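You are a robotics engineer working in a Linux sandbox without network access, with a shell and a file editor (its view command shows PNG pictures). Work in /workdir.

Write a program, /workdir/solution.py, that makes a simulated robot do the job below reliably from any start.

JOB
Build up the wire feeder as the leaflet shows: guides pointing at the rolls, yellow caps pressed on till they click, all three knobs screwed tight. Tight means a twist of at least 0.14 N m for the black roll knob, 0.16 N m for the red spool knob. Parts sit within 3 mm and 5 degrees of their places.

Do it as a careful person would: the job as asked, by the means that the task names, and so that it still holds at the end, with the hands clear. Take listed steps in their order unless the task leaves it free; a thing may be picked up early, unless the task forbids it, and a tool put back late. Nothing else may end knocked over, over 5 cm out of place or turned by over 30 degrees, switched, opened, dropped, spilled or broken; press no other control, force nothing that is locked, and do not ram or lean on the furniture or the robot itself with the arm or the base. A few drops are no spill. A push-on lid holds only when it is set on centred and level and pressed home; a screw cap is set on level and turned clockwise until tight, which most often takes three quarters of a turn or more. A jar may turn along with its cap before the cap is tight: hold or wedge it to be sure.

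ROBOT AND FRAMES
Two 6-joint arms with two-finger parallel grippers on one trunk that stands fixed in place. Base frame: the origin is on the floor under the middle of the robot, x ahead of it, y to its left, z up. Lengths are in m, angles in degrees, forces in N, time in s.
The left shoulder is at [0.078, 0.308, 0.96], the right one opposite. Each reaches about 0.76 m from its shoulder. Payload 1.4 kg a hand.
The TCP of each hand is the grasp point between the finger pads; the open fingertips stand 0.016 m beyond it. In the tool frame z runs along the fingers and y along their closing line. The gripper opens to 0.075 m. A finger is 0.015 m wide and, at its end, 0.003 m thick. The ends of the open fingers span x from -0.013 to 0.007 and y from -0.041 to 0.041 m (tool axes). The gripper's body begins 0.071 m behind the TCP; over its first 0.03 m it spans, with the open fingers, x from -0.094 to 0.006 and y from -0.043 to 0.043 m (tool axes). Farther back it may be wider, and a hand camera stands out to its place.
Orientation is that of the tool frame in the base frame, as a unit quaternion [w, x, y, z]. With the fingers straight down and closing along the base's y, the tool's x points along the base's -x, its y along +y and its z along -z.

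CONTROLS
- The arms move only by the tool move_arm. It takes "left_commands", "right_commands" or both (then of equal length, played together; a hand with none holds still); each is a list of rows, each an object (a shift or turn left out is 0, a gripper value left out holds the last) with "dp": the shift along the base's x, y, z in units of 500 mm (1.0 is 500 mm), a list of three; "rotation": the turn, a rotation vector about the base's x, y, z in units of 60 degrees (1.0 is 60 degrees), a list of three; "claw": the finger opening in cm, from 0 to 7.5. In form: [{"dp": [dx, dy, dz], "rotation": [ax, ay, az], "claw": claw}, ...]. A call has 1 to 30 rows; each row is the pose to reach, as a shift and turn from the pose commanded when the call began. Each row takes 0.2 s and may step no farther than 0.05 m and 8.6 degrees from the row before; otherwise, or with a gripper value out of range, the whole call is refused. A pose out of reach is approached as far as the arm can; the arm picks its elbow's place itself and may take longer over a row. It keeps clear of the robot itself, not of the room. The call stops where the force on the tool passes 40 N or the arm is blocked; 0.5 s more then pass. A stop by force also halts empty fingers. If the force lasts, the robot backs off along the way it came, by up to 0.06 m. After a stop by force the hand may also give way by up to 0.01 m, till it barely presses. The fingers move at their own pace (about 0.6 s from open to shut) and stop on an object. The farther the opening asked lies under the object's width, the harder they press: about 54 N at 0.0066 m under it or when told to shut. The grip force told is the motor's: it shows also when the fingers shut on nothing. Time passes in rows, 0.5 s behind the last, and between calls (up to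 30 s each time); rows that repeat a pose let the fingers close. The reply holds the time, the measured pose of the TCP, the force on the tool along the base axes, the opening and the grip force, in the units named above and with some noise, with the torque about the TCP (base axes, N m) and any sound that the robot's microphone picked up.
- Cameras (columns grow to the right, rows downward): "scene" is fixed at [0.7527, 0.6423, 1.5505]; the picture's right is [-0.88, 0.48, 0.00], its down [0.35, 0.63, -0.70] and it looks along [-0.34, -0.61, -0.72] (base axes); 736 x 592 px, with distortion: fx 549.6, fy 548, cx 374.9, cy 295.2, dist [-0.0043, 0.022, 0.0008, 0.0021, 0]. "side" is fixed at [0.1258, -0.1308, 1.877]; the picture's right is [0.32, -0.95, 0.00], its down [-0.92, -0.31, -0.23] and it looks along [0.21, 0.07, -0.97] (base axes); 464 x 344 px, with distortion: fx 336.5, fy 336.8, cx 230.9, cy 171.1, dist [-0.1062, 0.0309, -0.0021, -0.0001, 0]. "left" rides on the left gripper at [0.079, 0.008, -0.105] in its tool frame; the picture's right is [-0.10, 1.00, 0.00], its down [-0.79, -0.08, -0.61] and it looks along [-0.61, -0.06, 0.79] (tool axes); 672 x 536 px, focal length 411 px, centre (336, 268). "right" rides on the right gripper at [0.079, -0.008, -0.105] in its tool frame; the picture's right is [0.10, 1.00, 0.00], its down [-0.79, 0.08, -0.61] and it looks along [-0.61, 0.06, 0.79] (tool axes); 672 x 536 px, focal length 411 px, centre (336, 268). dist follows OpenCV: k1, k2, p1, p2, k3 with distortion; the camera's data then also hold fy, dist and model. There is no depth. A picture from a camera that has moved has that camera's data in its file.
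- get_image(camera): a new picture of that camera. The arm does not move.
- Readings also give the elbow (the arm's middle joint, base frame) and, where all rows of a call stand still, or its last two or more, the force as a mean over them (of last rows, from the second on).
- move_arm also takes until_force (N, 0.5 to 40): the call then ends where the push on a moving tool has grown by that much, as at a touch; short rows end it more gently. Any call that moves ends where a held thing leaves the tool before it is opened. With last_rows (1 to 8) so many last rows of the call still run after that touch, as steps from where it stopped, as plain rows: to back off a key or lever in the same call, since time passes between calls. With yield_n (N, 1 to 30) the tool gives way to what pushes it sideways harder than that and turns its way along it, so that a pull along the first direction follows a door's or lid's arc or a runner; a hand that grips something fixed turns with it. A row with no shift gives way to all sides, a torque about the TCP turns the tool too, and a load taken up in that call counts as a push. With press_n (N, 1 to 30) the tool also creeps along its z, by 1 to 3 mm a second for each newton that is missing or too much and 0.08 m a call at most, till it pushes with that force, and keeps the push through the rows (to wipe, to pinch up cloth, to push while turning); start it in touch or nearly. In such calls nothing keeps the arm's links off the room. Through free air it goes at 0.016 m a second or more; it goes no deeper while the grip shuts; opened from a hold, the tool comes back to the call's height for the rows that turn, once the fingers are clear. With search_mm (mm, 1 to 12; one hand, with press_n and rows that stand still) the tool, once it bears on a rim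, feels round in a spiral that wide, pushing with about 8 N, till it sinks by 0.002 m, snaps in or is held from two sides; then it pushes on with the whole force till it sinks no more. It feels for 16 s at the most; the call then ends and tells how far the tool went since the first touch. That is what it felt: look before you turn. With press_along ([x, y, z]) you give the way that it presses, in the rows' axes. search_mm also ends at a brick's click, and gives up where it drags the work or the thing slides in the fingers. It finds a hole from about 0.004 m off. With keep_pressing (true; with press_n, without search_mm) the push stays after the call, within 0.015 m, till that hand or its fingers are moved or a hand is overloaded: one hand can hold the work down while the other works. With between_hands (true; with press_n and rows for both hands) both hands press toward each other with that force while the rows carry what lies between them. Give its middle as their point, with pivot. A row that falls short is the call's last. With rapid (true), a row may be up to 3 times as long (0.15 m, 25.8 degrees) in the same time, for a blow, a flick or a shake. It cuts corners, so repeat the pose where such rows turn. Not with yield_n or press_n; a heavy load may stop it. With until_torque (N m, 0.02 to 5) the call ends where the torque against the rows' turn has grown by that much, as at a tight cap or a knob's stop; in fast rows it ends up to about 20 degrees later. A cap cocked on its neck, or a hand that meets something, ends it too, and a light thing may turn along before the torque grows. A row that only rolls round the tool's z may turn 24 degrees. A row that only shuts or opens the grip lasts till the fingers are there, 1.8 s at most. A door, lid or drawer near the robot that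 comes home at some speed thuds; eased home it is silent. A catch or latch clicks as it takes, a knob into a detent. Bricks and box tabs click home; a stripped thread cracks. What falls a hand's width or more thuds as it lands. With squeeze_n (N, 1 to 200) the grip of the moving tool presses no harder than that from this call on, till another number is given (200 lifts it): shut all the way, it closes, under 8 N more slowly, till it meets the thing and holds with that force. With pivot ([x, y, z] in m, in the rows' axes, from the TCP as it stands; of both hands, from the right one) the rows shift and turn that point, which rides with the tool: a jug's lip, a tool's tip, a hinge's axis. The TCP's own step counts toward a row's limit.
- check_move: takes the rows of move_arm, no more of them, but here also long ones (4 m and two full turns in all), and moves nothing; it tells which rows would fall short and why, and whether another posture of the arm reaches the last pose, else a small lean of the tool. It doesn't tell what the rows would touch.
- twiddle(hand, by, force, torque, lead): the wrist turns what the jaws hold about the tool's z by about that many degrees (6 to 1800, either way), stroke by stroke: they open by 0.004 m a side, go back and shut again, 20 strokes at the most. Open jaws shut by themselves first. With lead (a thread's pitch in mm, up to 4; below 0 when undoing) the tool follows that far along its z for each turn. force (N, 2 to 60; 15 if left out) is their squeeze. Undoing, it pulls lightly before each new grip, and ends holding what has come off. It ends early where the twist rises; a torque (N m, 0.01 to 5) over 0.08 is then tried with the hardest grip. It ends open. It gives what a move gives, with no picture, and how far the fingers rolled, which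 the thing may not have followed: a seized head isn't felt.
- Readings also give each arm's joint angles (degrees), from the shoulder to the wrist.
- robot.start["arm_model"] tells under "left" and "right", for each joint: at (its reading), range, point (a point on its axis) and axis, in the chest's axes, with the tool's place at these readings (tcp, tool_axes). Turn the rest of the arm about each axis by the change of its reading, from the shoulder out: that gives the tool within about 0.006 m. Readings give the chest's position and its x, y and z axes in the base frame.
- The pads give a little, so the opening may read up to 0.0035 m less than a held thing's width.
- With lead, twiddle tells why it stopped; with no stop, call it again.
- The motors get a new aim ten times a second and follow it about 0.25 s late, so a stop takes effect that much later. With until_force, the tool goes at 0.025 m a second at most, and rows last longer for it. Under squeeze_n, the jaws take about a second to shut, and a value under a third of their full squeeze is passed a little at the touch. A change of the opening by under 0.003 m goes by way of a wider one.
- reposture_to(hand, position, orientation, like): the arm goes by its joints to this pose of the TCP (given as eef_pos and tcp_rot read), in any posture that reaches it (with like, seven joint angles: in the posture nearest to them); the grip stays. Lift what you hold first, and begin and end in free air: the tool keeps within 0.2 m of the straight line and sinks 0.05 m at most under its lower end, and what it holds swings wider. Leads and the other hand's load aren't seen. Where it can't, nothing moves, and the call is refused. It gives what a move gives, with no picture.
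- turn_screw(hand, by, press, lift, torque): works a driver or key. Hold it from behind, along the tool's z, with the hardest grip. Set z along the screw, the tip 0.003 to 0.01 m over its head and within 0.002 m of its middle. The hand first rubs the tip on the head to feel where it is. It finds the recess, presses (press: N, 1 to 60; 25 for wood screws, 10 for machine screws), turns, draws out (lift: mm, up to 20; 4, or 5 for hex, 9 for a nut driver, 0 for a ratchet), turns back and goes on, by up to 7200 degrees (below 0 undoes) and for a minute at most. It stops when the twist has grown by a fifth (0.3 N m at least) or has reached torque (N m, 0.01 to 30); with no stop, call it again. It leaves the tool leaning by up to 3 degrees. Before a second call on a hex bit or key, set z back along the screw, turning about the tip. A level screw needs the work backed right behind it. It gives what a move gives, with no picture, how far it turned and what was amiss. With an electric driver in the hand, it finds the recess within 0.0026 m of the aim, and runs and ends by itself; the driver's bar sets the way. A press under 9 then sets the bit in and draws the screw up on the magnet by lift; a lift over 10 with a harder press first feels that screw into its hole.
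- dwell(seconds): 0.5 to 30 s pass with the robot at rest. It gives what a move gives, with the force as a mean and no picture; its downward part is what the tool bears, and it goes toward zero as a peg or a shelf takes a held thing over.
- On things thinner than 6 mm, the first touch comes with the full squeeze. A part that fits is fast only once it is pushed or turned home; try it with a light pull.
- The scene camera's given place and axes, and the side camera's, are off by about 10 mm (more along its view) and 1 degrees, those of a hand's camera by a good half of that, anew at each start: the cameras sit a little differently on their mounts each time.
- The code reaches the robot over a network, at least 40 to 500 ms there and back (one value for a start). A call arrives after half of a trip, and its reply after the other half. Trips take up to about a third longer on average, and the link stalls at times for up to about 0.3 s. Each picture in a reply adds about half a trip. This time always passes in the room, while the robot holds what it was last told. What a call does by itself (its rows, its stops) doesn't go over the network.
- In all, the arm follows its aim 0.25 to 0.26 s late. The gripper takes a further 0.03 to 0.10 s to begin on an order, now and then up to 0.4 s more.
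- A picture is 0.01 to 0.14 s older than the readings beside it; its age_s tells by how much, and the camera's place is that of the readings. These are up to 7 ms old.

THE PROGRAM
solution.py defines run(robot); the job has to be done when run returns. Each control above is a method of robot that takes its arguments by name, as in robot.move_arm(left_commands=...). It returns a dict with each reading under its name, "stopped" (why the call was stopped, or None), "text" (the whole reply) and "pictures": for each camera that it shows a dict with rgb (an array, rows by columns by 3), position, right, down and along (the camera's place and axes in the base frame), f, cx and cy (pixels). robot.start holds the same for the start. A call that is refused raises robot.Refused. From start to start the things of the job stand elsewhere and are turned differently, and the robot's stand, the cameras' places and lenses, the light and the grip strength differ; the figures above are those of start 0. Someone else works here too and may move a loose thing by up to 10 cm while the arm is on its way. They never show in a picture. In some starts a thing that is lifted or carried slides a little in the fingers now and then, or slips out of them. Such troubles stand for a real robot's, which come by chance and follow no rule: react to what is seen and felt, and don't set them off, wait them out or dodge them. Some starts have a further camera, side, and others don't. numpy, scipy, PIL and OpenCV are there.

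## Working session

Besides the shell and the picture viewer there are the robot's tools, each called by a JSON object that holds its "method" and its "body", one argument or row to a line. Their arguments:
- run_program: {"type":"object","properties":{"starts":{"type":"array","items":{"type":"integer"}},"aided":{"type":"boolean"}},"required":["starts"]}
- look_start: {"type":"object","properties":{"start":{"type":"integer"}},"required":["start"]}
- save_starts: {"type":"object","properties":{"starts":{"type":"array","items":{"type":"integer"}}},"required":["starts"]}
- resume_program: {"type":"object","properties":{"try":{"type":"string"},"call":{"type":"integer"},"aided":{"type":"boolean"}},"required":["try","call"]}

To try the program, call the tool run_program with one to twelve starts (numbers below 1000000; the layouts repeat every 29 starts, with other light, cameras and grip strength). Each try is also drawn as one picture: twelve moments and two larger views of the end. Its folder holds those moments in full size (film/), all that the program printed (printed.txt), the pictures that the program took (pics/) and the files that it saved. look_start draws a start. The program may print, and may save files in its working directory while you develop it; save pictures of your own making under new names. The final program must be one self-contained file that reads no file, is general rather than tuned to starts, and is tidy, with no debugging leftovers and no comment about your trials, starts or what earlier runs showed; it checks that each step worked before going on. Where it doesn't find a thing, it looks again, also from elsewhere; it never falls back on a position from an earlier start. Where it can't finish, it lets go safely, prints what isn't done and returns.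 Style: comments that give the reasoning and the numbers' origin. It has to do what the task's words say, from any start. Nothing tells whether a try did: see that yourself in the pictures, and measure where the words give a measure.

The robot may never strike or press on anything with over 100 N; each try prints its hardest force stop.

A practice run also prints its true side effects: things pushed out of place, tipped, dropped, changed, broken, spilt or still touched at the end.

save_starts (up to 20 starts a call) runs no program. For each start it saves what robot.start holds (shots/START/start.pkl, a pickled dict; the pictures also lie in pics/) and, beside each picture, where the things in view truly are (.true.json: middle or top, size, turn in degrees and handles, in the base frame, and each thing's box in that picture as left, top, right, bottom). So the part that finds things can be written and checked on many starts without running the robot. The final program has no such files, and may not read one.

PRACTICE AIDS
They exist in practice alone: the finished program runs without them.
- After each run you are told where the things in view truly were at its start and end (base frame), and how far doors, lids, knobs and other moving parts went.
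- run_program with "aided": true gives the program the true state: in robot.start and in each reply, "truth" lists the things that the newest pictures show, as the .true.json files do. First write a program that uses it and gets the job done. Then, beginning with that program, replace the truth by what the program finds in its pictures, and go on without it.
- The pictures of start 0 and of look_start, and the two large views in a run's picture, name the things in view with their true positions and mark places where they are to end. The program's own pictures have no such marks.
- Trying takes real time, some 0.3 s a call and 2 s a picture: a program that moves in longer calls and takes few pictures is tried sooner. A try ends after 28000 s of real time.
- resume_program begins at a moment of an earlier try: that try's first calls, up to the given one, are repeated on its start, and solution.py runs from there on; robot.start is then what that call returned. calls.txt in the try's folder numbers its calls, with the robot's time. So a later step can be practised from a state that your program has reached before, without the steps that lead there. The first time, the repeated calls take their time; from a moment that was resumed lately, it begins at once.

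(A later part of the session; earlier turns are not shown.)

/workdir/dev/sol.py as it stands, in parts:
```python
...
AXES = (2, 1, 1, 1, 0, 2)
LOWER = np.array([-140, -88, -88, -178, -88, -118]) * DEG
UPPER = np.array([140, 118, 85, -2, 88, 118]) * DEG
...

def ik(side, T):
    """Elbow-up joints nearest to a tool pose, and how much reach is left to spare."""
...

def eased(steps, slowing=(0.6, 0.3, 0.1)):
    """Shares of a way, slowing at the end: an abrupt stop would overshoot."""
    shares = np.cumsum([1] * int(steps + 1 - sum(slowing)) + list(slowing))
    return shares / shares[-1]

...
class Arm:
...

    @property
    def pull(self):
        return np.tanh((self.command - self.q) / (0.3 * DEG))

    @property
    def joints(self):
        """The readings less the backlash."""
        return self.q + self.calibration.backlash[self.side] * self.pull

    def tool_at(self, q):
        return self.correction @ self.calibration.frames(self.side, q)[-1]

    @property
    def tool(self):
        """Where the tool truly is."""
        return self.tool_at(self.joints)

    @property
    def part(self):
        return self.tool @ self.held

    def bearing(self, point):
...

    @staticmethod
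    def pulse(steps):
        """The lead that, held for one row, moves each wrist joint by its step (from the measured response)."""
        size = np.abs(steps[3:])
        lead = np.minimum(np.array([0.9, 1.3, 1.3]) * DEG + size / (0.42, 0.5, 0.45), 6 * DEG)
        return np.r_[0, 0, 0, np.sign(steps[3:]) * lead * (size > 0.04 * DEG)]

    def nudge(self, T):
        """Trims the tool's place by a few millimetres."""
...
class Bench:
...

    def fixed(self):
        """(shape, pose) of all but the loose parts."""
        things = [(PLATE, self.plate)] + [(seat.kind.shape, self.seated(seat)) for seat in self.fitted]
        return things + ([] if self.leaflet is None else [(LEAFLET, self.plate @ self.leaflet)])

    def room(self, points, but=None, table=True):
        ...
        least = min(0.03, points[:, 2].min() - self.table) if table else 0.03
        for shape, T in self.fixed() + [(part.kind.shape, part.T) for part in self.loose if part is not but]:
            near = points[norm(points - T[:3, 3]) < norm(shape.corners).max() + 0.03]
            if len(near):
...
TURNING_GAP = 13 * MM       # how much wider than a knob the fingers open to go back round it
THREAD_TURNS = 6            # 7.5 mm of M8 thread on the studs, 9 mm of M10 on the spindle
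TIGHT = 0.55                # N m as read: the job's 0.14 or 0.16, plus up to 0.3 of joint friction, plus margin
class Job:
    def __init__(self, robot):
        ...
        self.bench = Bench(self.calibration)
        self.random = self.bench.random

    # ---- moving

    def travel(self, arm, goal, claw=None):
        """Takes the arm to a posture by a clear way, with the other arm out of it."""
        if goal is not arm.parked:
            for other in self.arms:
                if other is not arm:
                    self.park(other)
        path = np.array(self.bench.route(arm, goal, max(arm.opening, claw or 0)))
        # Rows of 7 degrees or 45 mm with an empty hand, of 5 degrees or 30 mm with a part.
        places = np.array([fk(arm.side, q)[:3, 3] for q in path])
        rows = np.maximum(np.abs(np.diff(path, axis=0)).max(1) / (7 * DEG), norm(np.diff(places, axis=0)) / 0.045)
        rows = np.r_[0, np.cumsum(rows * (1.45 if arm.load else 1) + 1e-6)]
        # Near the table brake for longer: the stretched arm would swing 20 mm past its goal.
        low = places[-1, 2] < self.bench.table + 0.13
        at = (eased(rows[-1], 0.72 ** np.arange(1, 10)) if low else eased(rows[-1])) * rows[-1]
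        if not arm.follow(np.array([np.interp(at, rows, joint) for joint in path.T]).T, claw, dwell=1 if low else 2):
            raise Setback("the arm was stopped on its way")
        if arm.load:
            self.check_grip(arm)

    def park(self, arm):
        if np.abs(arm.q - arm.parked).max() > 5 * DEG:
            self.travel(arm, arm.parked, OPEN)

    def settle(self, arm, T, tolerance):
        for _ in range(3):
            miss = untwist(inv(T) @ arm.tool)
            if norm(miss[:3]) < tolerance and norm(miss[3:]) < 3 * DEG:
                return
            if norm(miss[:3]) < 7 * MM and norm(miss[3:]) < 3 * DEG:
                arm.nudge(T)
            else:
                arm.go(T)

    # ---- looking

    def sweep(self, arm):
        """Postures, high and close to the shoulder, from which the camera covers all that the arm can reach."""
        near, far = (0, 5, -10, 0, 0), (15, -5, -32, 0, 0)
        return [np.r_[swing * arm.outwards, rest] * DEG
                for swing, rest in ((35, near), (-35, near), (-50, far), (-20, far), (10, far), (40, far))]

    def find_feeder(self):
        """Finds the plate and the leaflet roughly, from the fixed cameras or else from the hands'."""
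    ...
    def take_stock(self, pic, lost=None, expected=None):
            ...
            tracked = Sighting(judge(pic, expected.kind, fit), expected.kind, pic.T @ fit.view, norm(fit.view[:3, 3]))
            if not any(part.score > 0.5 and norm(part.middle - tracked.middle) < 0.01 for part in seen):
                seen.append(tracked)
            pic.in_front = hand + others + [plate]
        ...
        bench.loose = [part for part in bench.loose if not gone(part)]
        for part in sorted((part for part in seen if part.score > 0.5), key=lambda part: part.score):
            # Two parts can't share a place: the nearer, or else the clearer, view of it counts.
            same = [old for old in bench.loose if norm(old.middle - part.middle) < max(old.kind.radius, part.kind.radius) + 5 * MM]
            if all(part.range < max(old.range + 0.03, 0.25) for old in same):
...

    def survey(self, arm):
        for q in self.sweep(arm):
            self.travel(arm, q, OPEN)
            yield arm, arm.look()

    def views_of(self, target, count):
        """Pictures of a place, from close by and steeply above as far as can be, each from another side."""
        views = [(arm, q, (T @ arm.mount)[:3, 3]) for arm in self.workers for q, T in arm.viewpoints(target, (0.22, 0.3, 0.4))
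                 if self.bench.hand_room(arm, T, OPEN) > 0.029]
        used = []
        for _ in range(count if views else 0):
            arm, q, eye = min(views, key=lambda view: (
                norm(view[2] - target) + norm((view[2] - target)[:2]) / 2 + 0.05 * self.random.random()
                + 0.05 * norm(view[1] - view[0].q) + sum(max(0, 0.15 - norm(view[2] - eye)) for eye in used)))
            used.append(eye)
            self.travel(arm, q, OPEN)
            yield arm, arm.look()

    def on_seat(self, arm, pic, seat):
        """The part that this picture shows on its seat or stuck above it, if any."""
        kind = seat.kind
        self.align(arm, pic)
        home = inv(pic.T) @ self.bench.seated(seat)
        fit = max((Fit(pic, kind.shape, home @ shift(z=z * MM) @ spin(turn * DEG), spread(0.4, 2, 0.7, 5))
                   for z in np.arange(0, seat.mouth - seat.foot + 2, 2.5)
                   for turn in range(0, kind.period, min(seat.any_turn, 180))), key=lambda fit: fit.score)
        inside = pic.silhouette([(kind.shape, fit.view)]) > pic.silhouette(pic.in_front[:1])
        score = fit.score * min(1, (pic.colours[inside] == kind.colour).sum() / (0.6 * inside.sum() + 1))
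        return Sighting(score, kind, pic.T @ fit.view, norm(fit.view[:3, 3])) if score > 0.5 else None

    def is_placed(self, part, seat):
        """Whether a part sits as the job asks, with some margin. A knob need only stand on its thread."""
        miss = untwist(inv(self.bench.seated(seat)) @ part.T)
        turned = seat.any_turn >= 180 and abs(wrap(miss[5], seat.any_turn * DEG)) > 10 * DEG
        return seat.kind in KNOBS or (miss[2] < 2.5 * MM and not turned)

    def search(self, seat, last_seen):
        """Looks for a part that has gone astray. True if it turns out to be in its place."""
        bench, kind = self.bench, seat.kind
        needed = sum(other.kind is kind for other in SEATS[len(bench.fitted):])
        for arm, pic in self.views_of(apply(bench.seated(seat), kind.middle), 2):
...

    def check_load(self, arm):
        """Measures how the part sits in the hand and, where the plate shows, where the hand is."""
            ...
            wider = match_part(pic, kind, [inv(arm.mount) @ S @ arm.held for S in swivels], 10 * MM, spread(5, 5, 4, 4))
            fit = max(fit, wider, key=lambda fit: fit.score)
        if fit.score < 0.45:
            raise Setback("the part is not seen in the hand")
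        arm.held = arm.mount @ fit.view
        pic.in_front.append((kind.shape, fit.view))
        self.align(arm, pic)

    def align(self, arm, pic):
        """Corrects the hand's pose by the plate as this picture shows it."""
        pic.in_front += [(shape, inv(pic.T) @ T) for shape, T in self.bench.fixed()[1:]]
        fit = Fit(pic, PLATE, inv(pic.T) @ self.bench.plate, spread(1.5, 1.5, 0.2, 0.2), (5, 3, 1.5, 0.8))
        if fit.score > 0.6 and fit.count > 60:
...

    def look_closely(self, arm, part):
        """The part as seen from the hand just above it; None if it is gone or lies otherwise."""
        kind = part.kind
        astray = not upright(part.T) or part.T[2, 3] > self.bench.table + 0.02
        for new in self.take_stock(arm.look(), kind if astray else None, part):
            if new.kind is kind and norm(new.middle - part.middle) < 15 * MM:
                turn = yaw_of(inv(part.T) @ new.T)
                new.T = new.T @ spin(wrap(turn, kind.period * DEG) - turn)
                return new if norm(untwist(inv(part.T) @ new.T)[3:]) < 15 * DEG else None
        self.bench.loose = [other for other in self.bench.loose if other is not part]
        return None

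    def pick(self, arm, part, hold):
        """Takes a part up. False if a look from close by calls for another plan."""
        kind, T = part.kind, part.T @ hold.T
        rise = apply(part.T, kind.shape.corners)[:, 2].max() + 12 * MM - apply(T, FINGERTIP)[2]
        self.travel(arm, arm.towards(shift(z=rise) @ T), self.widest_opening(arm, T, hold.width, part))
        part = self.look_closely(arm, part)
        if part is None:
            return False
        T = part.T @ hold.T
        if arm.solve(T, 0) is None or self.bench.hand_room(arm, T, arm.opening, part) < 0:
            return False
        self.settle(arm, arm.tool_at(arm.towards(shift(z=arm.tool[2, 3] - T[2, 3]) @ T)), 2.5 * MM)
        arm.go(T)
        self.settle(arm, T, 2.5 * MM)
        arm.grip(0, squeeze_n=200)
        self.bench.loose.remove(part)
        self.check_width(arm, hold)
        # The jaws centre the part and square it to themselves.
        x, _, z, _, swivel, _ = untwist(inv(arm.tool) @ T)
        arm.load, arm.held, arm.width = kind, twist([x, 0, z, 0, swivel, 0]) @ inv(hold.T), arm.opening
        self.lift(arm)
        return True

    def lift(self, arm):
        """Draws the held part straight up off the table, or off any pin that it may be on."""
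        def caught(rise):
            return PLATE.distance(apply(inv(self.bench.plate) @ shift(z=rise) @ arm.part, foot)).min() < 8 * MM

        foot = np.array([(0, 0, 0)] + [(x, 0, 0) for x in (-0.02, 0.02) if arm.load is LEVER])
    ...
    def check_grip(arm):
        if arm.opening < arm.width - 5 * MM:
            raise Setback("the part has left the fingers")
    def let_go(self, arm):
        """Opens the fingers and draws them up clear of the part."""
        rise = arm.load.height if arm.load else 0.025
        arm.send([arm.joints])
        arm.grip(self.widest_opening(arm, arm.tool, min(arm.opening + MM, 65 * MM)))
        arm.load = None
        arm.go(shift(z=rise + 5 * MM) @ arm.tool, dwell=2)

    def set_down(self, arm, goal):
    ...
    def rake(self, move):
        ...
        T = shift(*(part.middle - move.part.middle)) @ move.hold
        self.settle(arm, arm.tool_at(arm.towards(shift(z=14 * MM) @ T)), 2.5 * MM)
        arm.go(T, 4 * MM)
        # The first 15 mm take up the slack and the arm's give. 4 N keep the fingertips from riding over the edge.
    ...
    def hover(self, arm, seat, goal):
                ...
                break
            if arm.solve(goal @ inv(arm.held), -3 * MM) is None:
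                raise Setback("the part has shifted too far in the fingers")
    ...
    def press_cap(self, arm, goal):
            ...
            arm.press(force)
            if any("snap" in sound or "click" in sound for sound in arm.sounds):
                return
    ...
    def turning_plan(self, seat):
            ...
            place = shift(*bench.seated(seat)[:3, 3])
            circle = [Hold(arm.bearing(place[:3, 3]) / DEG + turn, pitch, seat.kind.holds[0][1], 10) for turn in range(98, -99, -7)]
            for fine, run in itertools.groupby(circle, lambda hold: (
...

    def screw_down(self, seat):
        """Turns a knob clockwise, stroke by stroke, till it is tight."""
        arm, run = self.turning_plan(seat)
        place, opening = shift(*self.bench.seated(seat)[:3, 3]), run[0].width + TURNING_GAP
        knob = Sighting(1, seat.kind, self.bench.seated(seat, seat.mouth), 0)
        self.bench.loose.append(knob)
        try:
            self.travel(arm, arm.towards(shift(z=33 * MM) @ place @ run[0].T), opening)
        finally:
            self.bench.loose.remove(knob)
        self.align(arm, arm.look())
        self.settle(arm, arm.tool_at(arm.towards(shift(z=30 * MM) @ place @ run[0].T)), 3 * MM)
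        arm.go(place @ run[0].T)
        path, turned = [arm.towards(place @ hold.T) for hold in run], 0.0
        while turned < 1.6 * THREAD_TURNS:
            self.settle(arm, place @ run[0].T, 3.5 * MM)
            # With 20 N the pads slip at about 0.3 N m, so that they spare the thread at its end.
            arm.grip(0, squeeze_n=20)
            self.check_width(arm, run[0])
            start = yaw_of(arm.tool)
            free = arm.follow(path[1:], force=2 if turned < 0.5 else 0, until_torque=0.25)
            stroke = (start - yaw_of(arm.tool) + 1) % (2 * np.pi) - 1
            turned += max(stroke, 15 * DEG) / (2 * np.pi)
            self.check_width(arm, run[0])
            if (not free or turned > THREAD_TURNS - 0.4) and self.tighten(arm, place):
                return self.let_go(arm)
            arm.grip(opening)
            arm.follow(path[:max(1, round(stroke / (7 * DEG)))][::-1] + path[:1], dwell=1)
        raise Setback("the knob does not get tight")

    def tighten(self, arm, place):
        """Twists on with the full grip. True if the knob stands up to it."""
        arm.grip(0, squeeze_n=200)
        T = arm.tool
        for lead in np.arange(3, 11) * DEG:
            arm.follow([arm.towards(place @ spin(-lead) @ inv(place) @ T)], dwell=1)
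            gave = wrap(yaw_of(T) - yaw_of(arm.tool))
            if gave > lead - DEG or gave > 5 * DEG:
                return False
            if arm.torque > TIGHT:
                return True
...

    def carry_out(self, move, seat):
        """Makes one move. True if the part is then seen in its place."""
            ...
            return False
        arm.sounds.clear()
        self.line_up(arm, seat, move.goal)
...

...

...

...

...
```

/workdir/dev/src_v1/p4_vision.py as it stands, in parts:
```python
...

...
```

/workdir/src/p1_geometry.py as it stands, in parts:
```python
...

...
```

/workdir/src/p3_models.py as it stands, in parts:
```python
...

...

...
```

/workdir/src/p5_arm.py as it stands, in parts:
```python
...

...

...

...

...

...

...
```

```bash
cd /workdir/dev; cp -r ../src src_v2; cat > t.py <<'E'
from ed import *
sub('p1_geometry.py','''# The limits are the model's ranges less 2 degrees.
''','''# The limits are the model's ranges less 2 degrees; the elbow's upper one is where
# the hand would come too near the arm's own base.
''','UPPER = np.array([140, 118, 85,','UPPER = np.array([140, 118, 60,')
sub('p3_models.py','''def finger_shape(''','''def trunk_shape():
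    """The beam that carries the arms, which may overhang the table, and their bases. In the base frame."""
    s = Shape()
    for y in range(-400, 400, 100):
        s.box(-60, 160, y, y + 100, 823, 893, edges=False)
    for x, y, _ in BASE.values():
        s.cylinder(50, 893, 1010, x / MM, y / MM, 12)
    return s.done()


def finger_shape(''','PLATE, LEAFLET = plate_shape(), leaflet_shape()','PLATE, LEAFLET, TRUNK = plate_shape(), leaflet_shape(), trunk_shape()',
'''KNOBS = KNOB, STAR_KNOB
''','''GUIDES, KNOBS = (INLET, MIDDLE, OUTLET), (KNOB, STAR_KNOB)
WEIGHTS = {SPOOL: 2.2}      # N, from the sag of the arm; the other parts are too light to matter
''')
sub('p4_vision.py','''        turns += [rz(a * DEG) @ rx(np.pi) for a in range(0, kind.period, 15) if kind is not ROLL]
''','''        if kind not in (ROLL, SPOOL, *GUIDES):      # these are alike both ways up, or too slim to land on their heads
            turns += [rz(a * DEG) @ rx(np.pi) for a in range(0, kind.period, 15)]
''')
between('p5_arm.py','    def send(','    def pushing(','''    def send(self, commands, claw=None, **options):
        """Plays joint commands as rows, split where a step would be too long. False if stopped."""
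        self.claw = self.claw if claw is None else float(np.clip(claw, 0, OPEN))
        steps, todo = [self.command], [np.clip(q + self.lifting(q), LOWER - DEG, UPPER + DEG) for q in commands]
        while todo:
            step = untwist(inv(fk(self.side, steps[-1])) @ fk(self.side, todo[0]))
            if norm(step[:3]) > 0.049 or norm(step[3:]) > 8.4 * DEG:
                todo.insert(0, (steps[-1] + todo[0]) / 2)
            else:
                steps.append(todo.pop(0))
        for batch in np.array_split(steps[1:], (len(steps) + 28) // 30):
            start = fk(self.side, self.command)
            rows = [dict(dp=((T[:3, 3] - start[:3, 3]) / 0.5).tolist(), claw=self.claw * 100,
                         rotation=(rotvec(T[:3, :3] @ start[:3, :3].T) / (60 * DEG)).tolist())
                    for T in (fk(self.side, q) for q in batch)]
            try:
                self.read(self.robot.move_arm(**{self.side + "_commands": rows}, **options))
            except self.robot.Refused as refusal:
                raise Setback(f"a move was refused: {refusal}") from refusal
            self.command = batch[-1]
            if self.reply["stopped"] or "out of reach" in self.reply["text"]:
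                self.restate(self.q + self.lifting(self.q))
                return False
        return True

    def restate(self, command):
        """Sets the command outright.

        Rows only ever shift it, so whatever the robot makes of them near its limits would add up unseen.
        """
        T, self.command = fk(self.side, command), command
        x, y, z, w = Rotation.from_matrix(T[:3, :3]).as_quat()
        with contextlib.suppress(self.robot.Refused):
            self.read(self.robot.reposture_to(hand=self.side, position=T[:3, 3].tolist(), orientation=[w, x, y, z],
                                              like=self.reply[self.side + "_joint angles"]))

    def lifting(self, q):
        """The leads that bear the load's weight."""
        return self.pushing(q, -WEIGHTS.get(self.load, 0))

''')
sub('p5_arm.py','lead = np.clip(self.command - last, 0.6','lead = np.clip(self.command - last - self.lifting(last), 0.6',
'''    def grip(self, claw, **options):
        self.send([self.joints], claw, **options)
''','''    def open(self, claw):
        self.load = None
        self.send([self.joints], claw)

    def shut(self, squeeze=200):
        """Shuts the fingers and waits till they press; now and then they start late."""
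        for _ in range(3):
            self.send([self.joints], 0, squeeze_n=squeeze)
            if self.reply[self.side + "_gripper_force"] > 12:
                return
''')
sub('p6_plan.py','''        things = [(PLATE, self.plate)] + [''','''        things = [(PLATE, self.plate), (TRUNK, np.eye(4))] + [''',
'''        ways = [(self.effort(arm, part.T @ hold.T, hold.width, part), hold) for hold in holds(part.kind)
                if part.T[2] @ hold.T[:, 2] < -0.4 and abs(part.T[2] @ hold.T[:, 1]) < 0.2
                and (hold.pitch >= 0 or not upright(part.T))]
''','''        # No part can be fitted with the hand leant forwards: that is only for fetching it from close by.
        ways = [(self.effort(arm, part.T @ hold.T, hold.width, part) + upright(part.T) * max(0, -hold.pitch / 10), hold)
                for hold in holds(part.kind) if part.T[2] @ hold.T[:, 2] < -0.4 and abs(part.T[2] @ hold.T[:, 1]) < 0.2]
''','''    def route(self, arm, goal, opening):
        """Joint postures that lead to the goal: as directly as is safe, else up, in, across and down."""
        points = hand_points(arm.side, round(opening / MM))[::3]
        if arm.load:
            corners = arm.load.shape.corners
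            points = np.vstack([points, apply(arm.held, np.vstack([corners, corners * (0.5, 0.5, 1), (0, 0, 0)]))])
''','''    def headroom(self, points, T):
        """How far a hand at T must rise to be 15 mm clear of everything, as a fast move needs."""
        rises = np.arange(0, 61, 5) * MM
        return rises[np.argmax([min(self.room(apply(T, points) + (0, 0, rise)), 15 * MM) for rise in rises])]

    def route(self, arm, goal, points):
        """Joint postures that lead to the goal: as directly as is safe, else up, in, across and down."""
''','''class Hold:''','''def moving_points(arm, opening):
    """Points on the hand and on what it holds."""
    points = hand_points(arm.side, round(opening / MM))
    points = np.vstack([points[points[:, 2] > 15 * MM], points[::3]])
    if arm.load:
        corners = arm.load.shape.corners
        points = np.vstack([points, apply(arm.held, np.vstack([corners, corners * (0.5, 0.5, 1), (0, 0, 0)]))])
    return points


class Hold:''')
E
python t.py; grep -h -E "^[0-9]+s c[0-9]+ p[0-9]+ (move|!!.*left the tool)" ../runs/01[3-7]_*/out.txt | grep -B1 "left the tool" | grep -v "^--" | awk '{print substr($0,1,130)}' | grep -A1 " move " | grep -v "^--" | head -50
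```

```text
282s c110 p37 move brass pinion left 1.03 H 5 20.00 [335.2 -35.7 749.1] [407.4 -4.9 780.9]
312s c118 p38 !! move_arm stopped in row 8 (left hand): the held thing left the tool; the commanded pose is now the measured one N
602s c235 p63 move black roll knob left 0.30 H 5 26.00 [359.7 419.5 751.5] [425.1 31.2 800.9]
930s c342 p73 !! move_arm stopped in row 1 (left hand): the held thing left the tool; the commanded pose is now the measured one N
596s c233 p67 move black roll knob left 0.92 H 20 26.00 [500.7 371.0 752.3] [473.2 -19.4 800.5]
1324s c485 p87 !! move_arm stopped in row 24 (right hand): the held thing left the tool; the commanded pose is now the measured on
832s c320 p68 move black roll knob right 1.12 H 20 26.00 [430.9 -417.3 747.7] [521.9 -40.7 800.1]
1192s c455 p81 !! move_arm stopped in row 1 (right hand): the held thing left the tool; the commanded pose is now the measured one
788s c333 p61 move black roll knob left 2.76 H 35 26.00 [413.0 343.2 747.2] [524.7 -90.9 800.1]
1127s c461 p66 !! move_arm stopped in row 23 (right hand): the held thing left the tool; the commanded pose is now the measured on
241s c90 p33 move brass outlet guide right 0.49 H 10 14.00 [352.8 -121.0 753.3] [488.9 -82.9 780.7]
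265s c97 p34 !! move_arm stopped in row 10 (right hand): the held thing left the tool; the commanded pose is now the measured one 
1052s c372 p72 move black roll knob right 0.58 H 15 26.00 [365.2 -400.3 752.4] [473.3 -40.9 800.7]
1550s c520 p83 !! move_arm stopped in row 26 (right hand): the held thing left the tool; the commanded pose is now the measured on
499s c199 p57 move black roll knob right 0.85 H 15 26.00 [496.4 -542.9 751.4] [523.1 -118.8 800.5]
823s c311 p66 !! move_arm stopped in row 23 (right hand): the held thing left the tool; the commanded pose is now the measured one
470s c202 p57 move black roll knob left 1.78 H 30 26.00 [579.7 487.3 750.2] [523.3 -18.5 800.2]
780s c318 p63 !! move_arm stopped in row 21 (right hand): the held thing left the tool; the commanded pose is now the measured one
1188s c459 p75 move red pressure arm right 4.10 H 30 58.00 [460.2 -278.5 751.4] [572.3 -18.3 780.2]
1211s c467 p76 !! move_arm stopped in row 9 (right hand): the held thing left the tool; the commanded pose is now the measured one
516s c205 p58 move black roll knob left 0.28 H 0 26.00 [380.0 334.4 749.5] [422.3 80.2 800.6]
840s c321 p69 !! move_arm stopped in row 29 (left hand): the held thing left the tool; the commanded pose is now the measured one 
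471s c196 p56 move black roll knob left 1.11 H 20 26.00 [360.5 317.1 750.9] [423.4 -70.1 799.3]
806s c312 p65 !! move_arm stopped in row 27 (right hand): the held thing left the tool; the commanded pose is now the measured one
935s c371 p73 move black roll knob right 1.70 H 30 26.00 [556.3 -583.7 751.8] [423.2 -142.1 799.3]
1284s c497 p84 !! move_arm stopped in row 23 (right hand): the held thing left the tool; the commanded pose is now the measured on
```

```bash
cd /workdir/dev; cat > t.py <<'E'
from ed import *
sub('p1_geometry.py','''# The limits are the model's ranges less 2 degrees; the elbow's upper one is where
# the hand would come too near the arm's own base.
''','''# The limits are the model's ranges less 2 degrees. The elbow is also kept 6 degrees
# short of straight, and from bringing the hand too near the arm's own base.
''','LOWER = np.array([-140, -88, -88,','LOWER = np.array([-140, -88, -70,',
'''def ik(side, T):''','''def limited(q):
    """The posture within the limits. Shoulder and wrist make up for an elbow that is held back."""
    return np.clip(q + max(0, LOWER[2] - q[2]) * np.array([0, -0.5, 1, -0.5, 0, 0]), LOWER - DEG, UPPER + DEG)


def ik(side, T):''')
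sub('p5_arm.py','[np.clip(q + self.lifting(q), LOWER - DEG, UPPER + DEG) for q in commands]','[limited(q + self.lifting(q)) for q in commands]',
'self.restate(self.q + self.lifting(self.q))','self.restate(limited(self.q + self.lifting(self.q)))',
'''        self.load = None
        self.send([self.joints], claw)
''','''        self.send([self.joints], claw)
''',
'''def eased(steps, slowing=(0.6, 0.3, 0.1)):
    """Shares of a way, slowing at the end: an abrupt stop would overshoot."""
    shares = np.cumsum([1] * int(steps + 1 - sum(slowing)) + list(slowing))
''','''def eased(steps, starting=(), slowing=(0.6, 0.3, 0.1)):
    """Shares of a way, slowing at the end: an abrupt stop would overshoot."""
    shares = np.cumsum([*starting, *[1] * int(steps + 1 - sum(starting) - sum(slowing)), *slowing])
''')
sub('p6_plan.py','''    def fixed(self):
        """(shape, pose) of all but the loose parts."""
        things = [(PLATE, self.plate), (TRUNK, np.eye(4))] + [(seat.kind.shape, self.seated(seat)) for seat in self.fitted]
        return things + ([] if self.leaflet is None else [(LEAFLET, self.plate @ self.leaflet)])
''','''    @property
    def missing(self):
        return [seat for seat in SEATS if seat not in self.fitted]

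    def fixed(self, but=None):
        """(shape, pose) of the plate and of all else that is no loose part."""
        things = [(PLATE, self.plate), (TRUNK, np.eye(4))]
        things += [(seat.kind.shape, self.seated(seat)) for seat in self.fitted if seat is not but]
        return things + ([] if self.leaflet is None else [(LEAFLET, self.plate @ self.leaflet)])

    def things(self, but=None):
        return self.fixed() + [(part.kind.shape, part.T) for part in self.loose if part is not but]

    def forget(self, part):
        self.loose = [other for other in self.loose if other is not part]

    def in_the_way(self, eye, target):
        """How many things stand in or near the line of sight."""
        ends = np.array([eye, target + 0.025 * unit(eye - target)])
        return sum(shape.hides(apply(inv(T), eye), apply(inv(T), ends[1:]), 6 * MM)[0] for shape, T in self.things())
''','''        for shape, T in self.fixed() + [(part.kind.shape, part.T) for part in self.loose if part is not but]:
            near''','''        for shape, T in self.things(but):
            near''','''        ends = np.array([eye, target + 0.025 * unit(eye - target)])
        return sum(shape.hides(apply(inv(T), eye), apply(inv(T), ends[1:]), 6 * MM)[0]''','''        end = target + 0.025 * unit(eye - target)
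        return sum(shape.hides(apply(inv(T), eye), apply(inv(T), [end]), 6 * MM)[0]''')
f='p7_job.py'
sub(f,'''        self.random = self.bench.random
''','''        self.random = self.bench.random
        self.last_seen = None       # where the part that is being fitted was last known to be
''')
between(f,'    def travel(','    # ---- looking','''    def travel(self, arm, goal, claw=None):
        """Takes the arm to a posture by a clear way, with the other arm out of it."""
        for other in self.arms:
            if other is not arm and goal is not arm.parked:
                self.park(other)
        # Fast moves stray from their path, so they begin and end well above anything near.
        points, end = moving_points(arm, max(arm.opening, claw or 0)), arm.tool_at(goal)
        rise, drop = (self.bench.headroom(points, T) for T in (arm.tool, end))
        if rise:
            arm.go(shift(z=rise) @ arm.tool, 10 * MM)
        for _ in range(2):
            arm.restate(arm.command)
            self.check_grip(arm)
            arrived = arm.hurry(self.bench.route(arm, arm.towards(shift(z=drop) @ end) if drop else goal, points), claw)
            self.check_grip(arm)
            if arrived:
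                break
        else:
            raise Setback("the arm was stopped on its way")
        arm.restate(arm.command)
        if drop:
            arm.go(end, 8 * MM, dwell=2)

    def park(self, arm):
        if np.abs(arm.q - arm.parked).max() > 5 * DEG:
            self.travel(arm, arm.parked, OPEN)

    @staticmethod
    def settle(arm, T, tolerance, any_height=False):
        """Trims the hand onto T, and tells how far off it stays."""
        for tries in range(4):
            aim = arm.tool_at(arm.towards(shift(z=arm.tool[2, 3] - T[2, 3]) @ T)) if any_height else T
            off, turned = norm(untwist(inv(aim) @ arm.tool).reshape(2, 3))
            trace("settle", untwist(inv(aim) @ arm.tool) * U, any_height)
            if tries == 3 or (off < tolerance and turned < 3 * DEG):
                return off
            if off < 7 * MM and turned < 3 * DEG:
                arm.nudge(aim)
            else:
                arm.go(aim)

    def reach_down(self, arm, T):
        """Lowers the open fingers round a part."""
        self.settle(arm, T, 2.5 * MM, any_height=True)
        arm.go(T)
        if self.settle(arm, T, 2.5 * MM) > 6 * MM:
            raise Setback("the fingers do not get round the part")

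''')
sub('p5_arm.py','''    def open(self, claw):''','''    def hurry(self, path, claw):
        """Goes through postures in rows of 7 degrees or 45 mm, or of 5 degrees or 30 mm with a part."""
        places = np.array([fk(self.side, q)[:3, 3] for q in path])
        rows = np.maximum(np.abs(np.diff(path, axis=0)).max(1) / (7 * DEG), norm(np.diff(places, axis=0)) / 0.045)
        rows = np.r_[0, np.cumsum(rows * (1.45 if self.load else 1) + 1e-6)]
        # It brakes for long: the stretched arm would swing 20 mm past its goal.
        at = eased(rows[-1], (0.3, 0.6), 0.72 ** np.arange(1, 10)) * rows[-1]
        return self.follow(np.transpose([np.interp(at, rows, joint) for joint in np.transpose(path)]), claw)

    def open(self, claw):''')
between(f,'    def sweep(','    def find_feeder(','''    @staticmethod
    def sweep(arm, turn=0.0):
        """Postures, high and close to the shoulder, from which the camera covers the table ahead."""
        near, far = (0, 5, -10, 0, 0), (15, -5, -32, 0, 0)
        return [np.r_[np.clip(swing + turn * arm.outwards, -50, 100) * arm.outwards, rest] * DEG
                for swing, rest in ((35, near), (-35, near), (-50, far), (-20, far), (10, far), (40, far))]

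''')
sub(f,'''        for part in sorted((part for part in seen if part.score > 0.5), key=lambda part: part.score):
            # Two parts can't share a place: the nearer, or else the clearer, view of it counts.
''','''        for part in sorted((part for part in seen if part.score > 0.5), key=lambda part: part.score + 0.1 * upright(part.T)):
            # Two parts can't share a place: the nearer, or else the clearer, view of it counts. Upright is likelier.
''','''            if not any(part.score > 0.5 and norm(part.middle - tracked.middle) < 0.01 for part in seen):
''','''            if not any(part.score > 0.5 and upright(part.T) and norm(part.middle - tracked.middle) < 0.01 for part in seen):
''')
between(f,'    def survey(','    def check_load(','''    def survey(self, arm):
        """Pictures of the arm's side of the table, which lies square to the plate; no two surveys are alike."""
        for q in self.sweep(arm, wrap(yaw_of(self.bench.plate) + np.pi / 2) / DEG + self.random.uniform(-8, 8)):
            self.travel(arm, q, OPEN)
            yield arm, arm.look()

    def views_of(self, target, count, arms=None):
        """Pictures of a place, from close by and steeply above as far as can be, each from another side."""
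        def cost(arm, q, eye, hindrances):
            return (norm(eye - target) + norm((eye - target)[:2]) / 2 + 0.2 * hindrances + 0.05 * norm(q - arm.q)
                    + sum(max(0, 0.15 - norm(eye - other)) for other in used) + 0.05 * self.random.random())

        views, used = [], []
        for arm in arms or self.workers:
            for q, T in arm.viewpoints(target, (0.22, 0.3, 0.4)):
                if self.bench.hand_room(arm, T, OPEN) > 0.029:
                    eye = (T @ arm.mount)[:3, 3]
                    views.append((arm, q, eye, self.bench.in_the_way(eye, target)))
        for _ in range(count if views else 0):
            arm, q, eye, _ = min(views, key=lambda view: cost(*view))
            used.append(eye)
            self.travel(arm, q, OPEN)
            yield arm, arm.look()

    def on_seat(self, arm, pic, seat):
        """The part that this picture shows on its seat or stuck above it, if any."""
        kind = seat.kind
        self.align(arm, pic)
        pic.in_front[1:] = [(shape, inv(pic.T) @ T) for shape, T in self.bench.fixed(seat)[1:]]
        home = inv(pic.T) @ self.bench.seated(seat)
        poses = [shift(z=z * MM) @ spin(turn * DEG) for z in np.arange(0, seat.mouth - seat.foot + 2, 2.5)
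                 for turn in range(0, kind.period, min(seat.any_turn, 180))]
        if kind in GUIDES:      # one that is knocked wedges in its socket at 13 degrees
            poses += [pose(rz(a) @ rx(13 * DEG) @ rz(-a), (0, 0, 5 * MM)) @ shift(z=-3 * MM) for a in np.arange(4) * np.pi / 2]
        fit = max((Fit(pic, kind.shape, home @ T, spread(0.4, 2, 0.7, 5)) for T in poses), key=lambda fit: fit.score)
        inside = pic.silhouette([(kind.shape, fit.view)]) > pic.silhouette(pic.in_front[:1])
        score = fit.score * min(1, (pic.colours[inside] == kind.colour).sum() / (0.6 * inside.sum() + 1))
        trace("on seat", kind.name, score, fit.count, untwist(inv(home) @ fit.view) * U)
        # The edges of an empty seat alone can score a little over a half.
        return Sighting(score, kind, pic.T @ fit.view, norm(fit.view[:3, 3])) if score > 0.57 else None

    def is_placed(self, part, seat):
        """Whether a part sits as the job asks. A knob need only stand on its thread; a cap must have clicked."""
        if part is None or seat.kind in KNOBS:
            return part is not None
        miss = inv(self.bench.seated(seat)) @ part.T
        turned = seat.any_turn >= 180 and abs(wrap(yaw_of(miss), seat.any_turn * DEG)) > 10 * DEG
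        return miss[2, 3] < 2.5 * MM and tilt_of(miss) < 5 * DEG and not turned and (seat.kind is not CAP or self.clicked())

    def clicked(self):
        return any("snap" in sound or "click" in sound for arm in self.arms for sound in arm.sounds)

    def search(self, seat):
        """Looks for a part that has gone astray. True if it turns out to be in its place."""
        bench, kind = self.bench, seat.kind
        place = apply(bench.seated(seat), kind.middle)
        for arm, pic in self.views_of(place, 3 if norm((place - self.last_seen)[:2]) < 0.02 else 0):
            part = self.on_seat(arm, pic, seat)
            if self.is_placed(part, seat):
                bench.loose = [other for other in bench.loose if norm((other.middle - place)[:2]) > 0.01]
                return True
            self.take_stock(pic, kind)
            if part:
                bench.loose = [other for other in bench.loose if norm(other.middle - part.middle) > 0.02] + [part]
        needed = sum(other.kind is kind for other in bench.missing)
        views = itertools.chain(self.views_of(np.r_[self.last_seen[:2], bench.table + 0.02], 2), *map(self.survey, self.workers))
        while sum(part.kind is kind for part in bench.loose) < needed and (view := next(views, None)):
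            self.take_stock(view[1], kind)
        return False

    def inspect_guides(self):
        """The guides stand loose in their sockets: one that is seen knocked askew has to be fitted again."""
        bench, doubtful = self.bench, []
        for arm, pic in self.views_of(apply(bench.seated(SEATS[1]), MIDDLE.middle), 1):
            doubtful = [seat for seat in bench.fitted
                        if seat.kind in GUIDES and not self.is_placed(self.on_seat(arm, pic, seat), seat)]
        for seat in doubtful:
            bench.fitted.remove(seat)
            bench.loose = [part for part in bench.loose if part.kind is not seat.kind]
            self.last_seen = bench.seated(seat)[:3, 3]
            try:
                self.search(seat)
            finally:
                if not any(part.kind is seat.kind for part in bench.loose):
                    bench.fitted.append(seat)

''')
sub(f,'''            fit = max(fit, wider, key=lambda fit: fit.score)
''','''            if wider.score > fit.score + 0.12:      # the best of many guesses scores a little more by chance
                fit = wider
''','''        pic.in_front.append((kind.shape, fit.view))
        self.align(arm, pic)
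''','''        self.align(arm, pic)
''','''        pic.in_front += [(shape, inv(pic.T) @ T) for shape, T in self.bench.fixed()[1:]]
''','''        things = self.bench.fixed()[1:] + ([(arm.load.shape, arm.part)] if arm.load else [])
        pic.in_front[1:] = [(shape, inv(pic.T) @ T) for shape, T in things]
''')
between(f,'    def look_closely(','    def lift(','''    def look_closely(self, arm, part):
        """The part as seen from the hand just above it; None if it is gone or lies otherwise.

        Where it can't be made out from there, the hand looks from elsewhere and comes back.
        """
        kind, posture, claw = part.kind, arm.joints, arm.claw
        astray = not upright(part.T) or part.T[2, 3] > self.bench.table + 0.02
        for n, (_, pic) in enumerate(itertools.chain([(arm, arm.look())], self.views_of(part.middle, 2, [arm]))):
            for new in self.take_stock(pic, kind if astray or n else None, part):
                if new.kind is kind and norm(new.middle - part.middle) < 15 * MM:
                    turn = yaw_of(inv(part.T) @ new.T)
                    new.T = new.T @ spin(wrap(turn, kind.period * DEG) - turn)
                    trace("close", n, new.score, untwist(inv(part.T) @ new.T) * U)
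                    if norm(untwist(inv(part.T) @ new.T)[3:]) > 15 * DEG:
                        return None
                    if n:
                        self.travel(arm, posture, claw)
                    return new
            if part not in self.bench.loose:
                break
        self.bench.forget(part)
        return None

    def pick(self, arm, part, hold):
        """Takes a part up. False if a look from close by calls for another plan."""
        kind, T = part.kind, part.T @ hold.T
        rise = apply(part.T, kind.shape.corners)[:, 2].max() + 16 * MM - apply(T, FINGERTIP)[2]
        self.travel(arm, arm.towards(shift(z=rise) @ T), self.widest_opening(arm, T, hold.width, part))
        part = self.look_closely(arm, part)
        if part is None:
            return False
        T = part.T @ hold.T
        if arm.solve(T, 0) is None or self.bench.hand_room(arm, T, arm.opening, part) < 0:
            return False
        self.reach_down(arm, T)
        arm.shut()
        trace("shut", arm.opening / MM, hold.width / MM, untwist(inv(T) @ arm.tool) * U)
        self.bench.forget(part)
        self.check_width(arm, hold)
        # The jaws centre the part and square it to themselves.
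        x, _, z, _, swivel, _ = untwist(inv(arm.tool) @ T)
        arm.load, arm.held, arm.width = kind, twist([x, 0, z, 0, swivel, 0]) @ inv(hold.T), arm.opening
        self.lift(arm)
        return True

''')
sub(f,'''        if arm.opening < arm.width - 5 * MM:''','''        if arm.load and arm.opening < arm.width - 5 * MM:''',
'''        rise = arm.load.height if arm.load else 0.025
        arm.send([arm.joints])
        arm.grip(self.widest_opening(arm, arm.tool, min(arm.opening + MM, 65 * MM)))
        arm.load = None
''','''        rise = arm.load.height if arm.load else 0.025
        if arm.load:
            self.last_seen, arm.load = arm.part[:3, 3], None
        arm.send([arm.joints])      # without its leads the arm doesn't spring aside when it is freed
        arm.open(self.widest_opening(arm, arm.tool, min(arm.opening + MM, 65 * MM)))
''','''        self.settle(arm, arm.tool_at(arm.towards(shift(z=14 * MM) @ T)), 2.5 * MM)
''','''        self.settle(arm, arm.tool_at(arm.towards(shift(z=14 * MM) @ T)), 3 * MM)
''','''        self.bench.loose.remove(part)
        self.take_stock(arm.look())''','''        self.bench.forget(part)
        self.take_stock(arm.look())''',
'''            if arm.solve(goal @ inv(arm.held), -3 * MM) is None:''','''            if arm.nearest(goal @ inv(arm.held))[1] < -2 * MM:''',
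'''            if any("snap" in sound or "click" in sound for sound in arm.sounds):''','''            if self.clicked():''')
between(f,'    def screw_down(','    def carry_out(','''    def screw_down(self, seat):
        """Turns a knob clockwise, stroke by stroke, till it is tight."""
        arm, run = self.turning_plan(seat)
        trace("turning", arm.side, len(run), run[0].pitch)
        place, opening = shift(*self.bench.seated(seat)[:3, 3]), run[0].width + TURNING_GAP
        knob = Sighting(1, seat.kind, self.bench.seated(seat, seat.mouth), 0)
        self.bench.loose.append(knob)
        try:
            self.travel(arm, arm.towards(shift(z=36 * MM) @ place @ run[0].T), opening)
        finally:
            self.bench.forget(knob)
        self.align(arm, arm.look())
        self.reach_down(arm, place @ run[0].T)
        path, turned, stiff = [arm.towards(place @ hold.T) for hold in run], 0.0, False
        while not (stiff and self.tighten(arm, place, run[0])):
            if turned > 1.6 * THREAD_TURNS:
                raise Setback("the knob does not get tight")
            # With 30 N the pads slip at about 0.5 N m, which spares the thread at its end.
            arm.shut(30)
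            self.check_width(arm, run[0])
            # Slipping pads walk off the knob within a third of a turn, so the twist is read more often than that.
            stiff = any(not arm.follow(path[n:n + 7], force=2 if turned < 0.5 else 0, until_torque=0.22) or arm.torque > 0.3
                        for n in range(1, len(path), 7))
            steps = int(np.argmin(norm(path - arm.joints)))
            turned += max(steps, 3) * TURNING_STEP / 360
            trace("turned", seat, turned, stiff, arm.torque, arm.opening / MM, apply(inv(place) @ arm.tool, (0, 0, 9 * MM)) / MM)
            self.check_width(arm, run[0])
            arm.open(opening)
            arm.follow(path[steps::-1])
            arm.restate(arm.command)
            self.settle(arm, place @ run[0].T, 4 * MM)
        self.let_go(arm)
        knob = self.on_seat(arm, arm.look(), seat)
        if knob and knob.T[2, 3] > place[2, 3] + 4 * MM:
            raise Setback("the knob jams before it is down")

    def tighten(self, arm, place, hold):
        """Twists on with the full grip. True if the knob stands up to it."""
        arm.shut()
        self.check_width(arm, hold)
        T = arm.tool
        for lead in np.arange(3, 11) * DEG:
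            arm.follow([arm.towards(place @ spin(-lead) @ inv(place) @ T)], dwell=1)
            gave = wrap(yaw_of(T) - yaw_of(arm.tool))
            trace("tighten", lead / DEG, gave / DEG, arm.torque)
            if gave > lead - DEG or gave > 5 * DEG:
                return False
            if arm.torque > TIGHT:
                return True
        return False

''')
sub(f,'for turn in range(98, -99, -7)]','''
                      for turn in range(98, -99, -TURNING_STEP)]''','''10) 
''','''10)
''','''THREAD_TURNS = 6 ''','''TURNING_STEP = 7            # degrees a row
THREAD_TURNS = 6 ''',
'''        arm.sounds.clear()
        self.line_up''','''        self.line_up''',
'''        part = self.on_seat(arm, arm.look(), seat)
        return bool(part and self.is_placed(part, seat)) or self.search(seat, move.goal[:3, 3])
''','''        return self.is_placed(self.on_seat(arm, arm.look(), seat), seat) or self.search(seat)
''','''        if arm.claw < arm.opening + MM and arm.tool[2, 3] < self.bench.table + 0.25:
''','''        if arm.claw == 0:
''')
between(f,'    def fit(','    def get_ready(','''    def fit(self, seat):
        """Gets one part onto its seat, however many moves that takes. False if it can't."""
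        ways_home = self.bench.ways_home(self.workers, seat)
        self.last_seen, placed, lost, setbacks = apply(self.bench.plate, (0, -0.1, 0)), False, False, 0
        for arm in self.arms:
            arm.sounds.clear()
        for moves in range(24 if ways_home else 0):
            for arm in self.arms:
                arm.correction = np.eye(4)
            try:
                if lost:
                    placed, lost = self.search(seat), False
                if not placed:
                    move = self.bench.plan(self.workers, seat.kind, ways_home, max(setbacks, moves - 3) / 2)
                    if move is None:
                        raise Setback("the part is not found within reach")
                    self.last_seen = move.part.middle
                    placed = self.carry_out(move, seat)
                if placed:
                    if seat.kind in KNOBS:
                        self.screw_down(seat)
                    trace("done", seat)
                    return True
            except Setback as setback:
                print(f"{seat.kind.name}: {setback}")
                for arm in self.workers:
                    self.back_off(arm, ways_home)
                lost, setbacks = True, setbacks + 1
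                if setbacks > 7:
                    break
        return False

''')
sub(f,'''            arm.rest()
''','''            arm.restate(arm.q)
''','''            # Each step builds on those before it, so the first one that fails ends the job.
            for seat in itertools.takewhile(self.fit, SEATS):
                self.bench.fitted.append(seat)
''','''            self.build()
''','''for seat in SEATS[len(self.bench.fitted):]]''','''for seat in self.bench.missing]''',
'''    def work(self):''','''    def build(self):
        """Takes the steps in their order. Each builds on those before it, so the first that fails ends the job."""
        bench = self.bench
        for _ in range(len(SEATS) + 4):
            if not bench.missing or not self.fit(seat := bench.missing[0]):
                return
            bench.fitted.append(seat)
            if seat.kind in (ROLL, KNOB, CAP, STAR_KNOB) and all(other.kind is not seat.kind for other in bench.missing):
                with contextlib.suppress(Setback):
                    self.inspect_guides()

    def work(self):''')
E
python t.py && python build.py harness.py && python -c "import sol" && cat plantest.py; grep -n "\.grip(\|\.rest(" ../src/*.py; python -m pyflakes sol.py 2>&1 | head
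```

```text
from rl import *; from truth import things
import time,sys
PL=pickle.load(open('PL.pkl','rb'));LF=pickle.load(open('LF.pkl','rb'));K={k.name:k for k in KINDS}
def setup(i,back=0):
    st=pickle.load(open(f'../shots/{i}/start.pkl','rb'));job=Job(type('R',(),dict(start=st)));b=job.bench;c=job.calibration;job.workers=job.arms
    Ts=[PL[i,c] for c in('scene','side') if (i,c) in PL];xy=np.mean([T[:2,3] for T in Ts],0)
    c.x[:4]=(*xy,.782,-np.pi/4) if i==10 else (*np.round(xy/.05)*.05,.782,-np.pi/2);c.x[4]=c.x[52]=-back;c.unpack();b.leaflet=LF[i]
    b.loose=[Sighting(1,K[t['name']],pose(rz((t['yaw']+180*('outlet' in t['name']))*DEG),t['centre'][:2]+[.74])@shift(y=.0115*('arm' in t['name'])),.3) for t in things(i) if t['name'] in K];b.table_top=[p.middle for p in b.loose]
    return job
if __name__=='__main__':
  for i in map(int,sys.argv[2:]):
    job=setup(i,float(sys.argv[1])*MM);b=job.bench;o=[];t=time.time()
    for seat in SEATS:
        s='';W=b.ways_home(job.arms,seat)
        for k in range(5):
            m=W and b.plan(job.arms,seat.kind,W,0)
            if not m:s+='NONE:'+seat.kind.name+'*'*(not W);break
            s+=f'{m.arm.side[0]}'+(f'{m.hold.pitch}' if m.way!=NEARER else f'RAKE{180-tilt_of(m.hold)/DEG:.0f}/{norm((m.goal-m.part.T)[:3,3])*1e3:.0f}/{(norm((apply(m.hold,FINGERTIP)-BASE[m.arm.side])[:2])-norm((m.part.middle-BASE[m.arm.side])[:2]))*1e3:.0f}');b.loose.remove(m.part)
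            if m.way==HOME:s+=f'({m.cost:.1f})'*int(m.cost>3.5);break
            s+='>';b.loose.append(Sighting(1,seat.kind,m.goal,.3))
        if seat.kind in KNOBS:
            try:a,r=job.turning_plan(seat);s+=f'[{a.side[0]}{r[0].pitch}:{7*len(r)-7}]'
            except Setback:s+='[NOTURN]'
        b.fitted.append(seat);o.append(s)
    print(i,*o,f'{time.time()-t:.0f}s',flush=True)
python3.13: No module named pyflakes
```

```bash
cd /workdir/dev; cat > t.py <<'E'
from ed import *
f='p7_job.py'
sub(f,'''        arm.go(T)
        if self.settle(arm, T, 2.5 * MM) > 6 * MM:
''','''        above = arm.tool
        arm.go(T)
        if self.settle(arm, T, 2.5 * MM) > 6 * MM:
            arm.go(above)
''','''            if turned > 1.6 * THREAD_TURNS:
                raise Setback("the knob does not get tight")
            # With 30 N the pads slip at about 0.5 N m, which spares the thread at its end.
            arm.shut(30)
''','''            # With 30 N the pads slip at about 0.5 N m, which spares the thread at its end.
            arm.shut(30)
            if turned > 1.6 * THREAD_TURNS:
                raise Setback("the knob does not get tight")
''','itertools.count(15 * MM, 5 * MM)','itertools.count(20 * MM, 5 * MM)','T[2, 3] - 9 * MM:','T[2, 3] - 12 * MM:')
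E
python t.py; python build.py harness.py; (python plantest.py 5 0 2 4 6 8 10 12 14 16 18 20 22 24 26 28 > o1.txt &  python plantest.py 5 1 3 5 7 9 11 13 15 17 19 21 23 25 27 > o2.txt; wait); sort -n o1.txt o2.txt
```

```text
Still running in the background as job /tmp/bash_jobs.1000/2752eca6f130 (pid 5372).
```

```bash
cd /workdir/dev; sleep 45; sort -n o1.txt o2.txt
```

```text
0 l20>r20 l40 r0 r15 r10 r10 r10 l35(4.0) r20[r10:196] l35[r10:196] l40(3.8) r35>r5 r20 l40(3.8) l57>l20 r35[l25:140] 81s
1 l15 l30 r0 r25 r5 r10 r5 r30 r5[r10:196] l30[r10:196] r10 l45>r5 r15 l30 l10 r30[l10:196] 54s
2 l0(4.1) l30 r0 r25 l25 r20 r30 l35 l25[l30:140] r20[r25:140] l35(3.6) l45>r30(3.8) l30 r30 l60>l20 r52>l25[l30:140] 63s
3 r5 l10>r5 r0 r25 l25 r25 r5 r30 r0[r10:196] l40[r10:196] r0 r25 r10 l40(3.9) l20 r35[l10:182] 71s
4 l25 l40 r0 r15 r25 r20 r25 l35(3.7) l30[r35:140] r35[r10:196] l35(6.0) r54>r25(3.5) l35 r25 l57>l25 r48>l30[l35:126] 63s
5 l25 l0>r10 r5 r35 r10 l35 r10 r30 r15[r10:196] l35[r10:196] r20 r5 r20 l40(4.2) l40(3.8) r35[l25:140] 62s
6 l5 l10 r5 r20 l5 r10 l20 r10 l5[l10:196] r15[l10:196] l10 l10 l15 r20 l60>l10 r10>l5[l10:196] 73s
7 l25 l10>r10 r0 r0 r10 r20 r5 l35(3.9) r15[r10:196] l15>r5[r10:196] l25>r10 NONE:red pressure arm r10 r25 l25 r35[l10:182] 83s
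8 l15 l20 r15 r15 l15 l35 l15 r15 l20[l10:196] r15[r10:196] l25 r35(4.1) l20 r25 l40(3.6) r50>l15[l10:196] 57s
9 l15 l30 r0 r20 r5 r20 r5 l30 r20[r10:196] l30[r10:196] r10 r5 r15 l35 l20 r40[l10:196] 45s
10 r52>l0 l5 l10 l35 l5 l10 l0 l52>l5 l-5>l0[l10:196] l50>l5[l10:196] l0 l30 l5 l20 l5 lRAKE58/80/22>l50>l0[l10:196] 71s
11 l10 l15 r0 r10 l10 r35 l5 r5 l5[l10:196] r5[l10:196] l10 r0 l15 r15 l25 r20>l5[l10:196] 67s
12 r15 r25 r0 r25 r10 r30 r5 l35(3.9) r0[r10:196] l40[r10:196] r5 l20>r20 r10 l40(3.8) l20 r35[l10:182] 76s
13 r20 r35 r0 r15 r10 l48>r10 r20 l35(3.8) l25[r10:196] r30[r10:196] r0 l40>r15 r20 l40(3.8) l60>l20 r35[l25:140] 86s
14 l30 l40(4.2) r15 r15 r25 r20 l35 r35 r25[r35:140] l40[r10:196] l40>r35 r50>r25(3.7) l35 r25 l40(3.9) rRAKE61/80/22>r50(4.9)[l35:126] 64s
15 l5>l20 l30 r10 r15 r35 lRAKE37/30/17>l35(4.3) r15 l30 l20[r10:196] r25[r10:196] r25 l10>r0 l25 r20 l30 r40[l10:196] 59s
17 r15 r20 r5 r15 r40 rRAKE43/70/17>r30 r5 r35 r10[r10:196] l25>r5[r10:196] r0 l15>r5 r20 r30 l25 r30[l35:126] 64s
```

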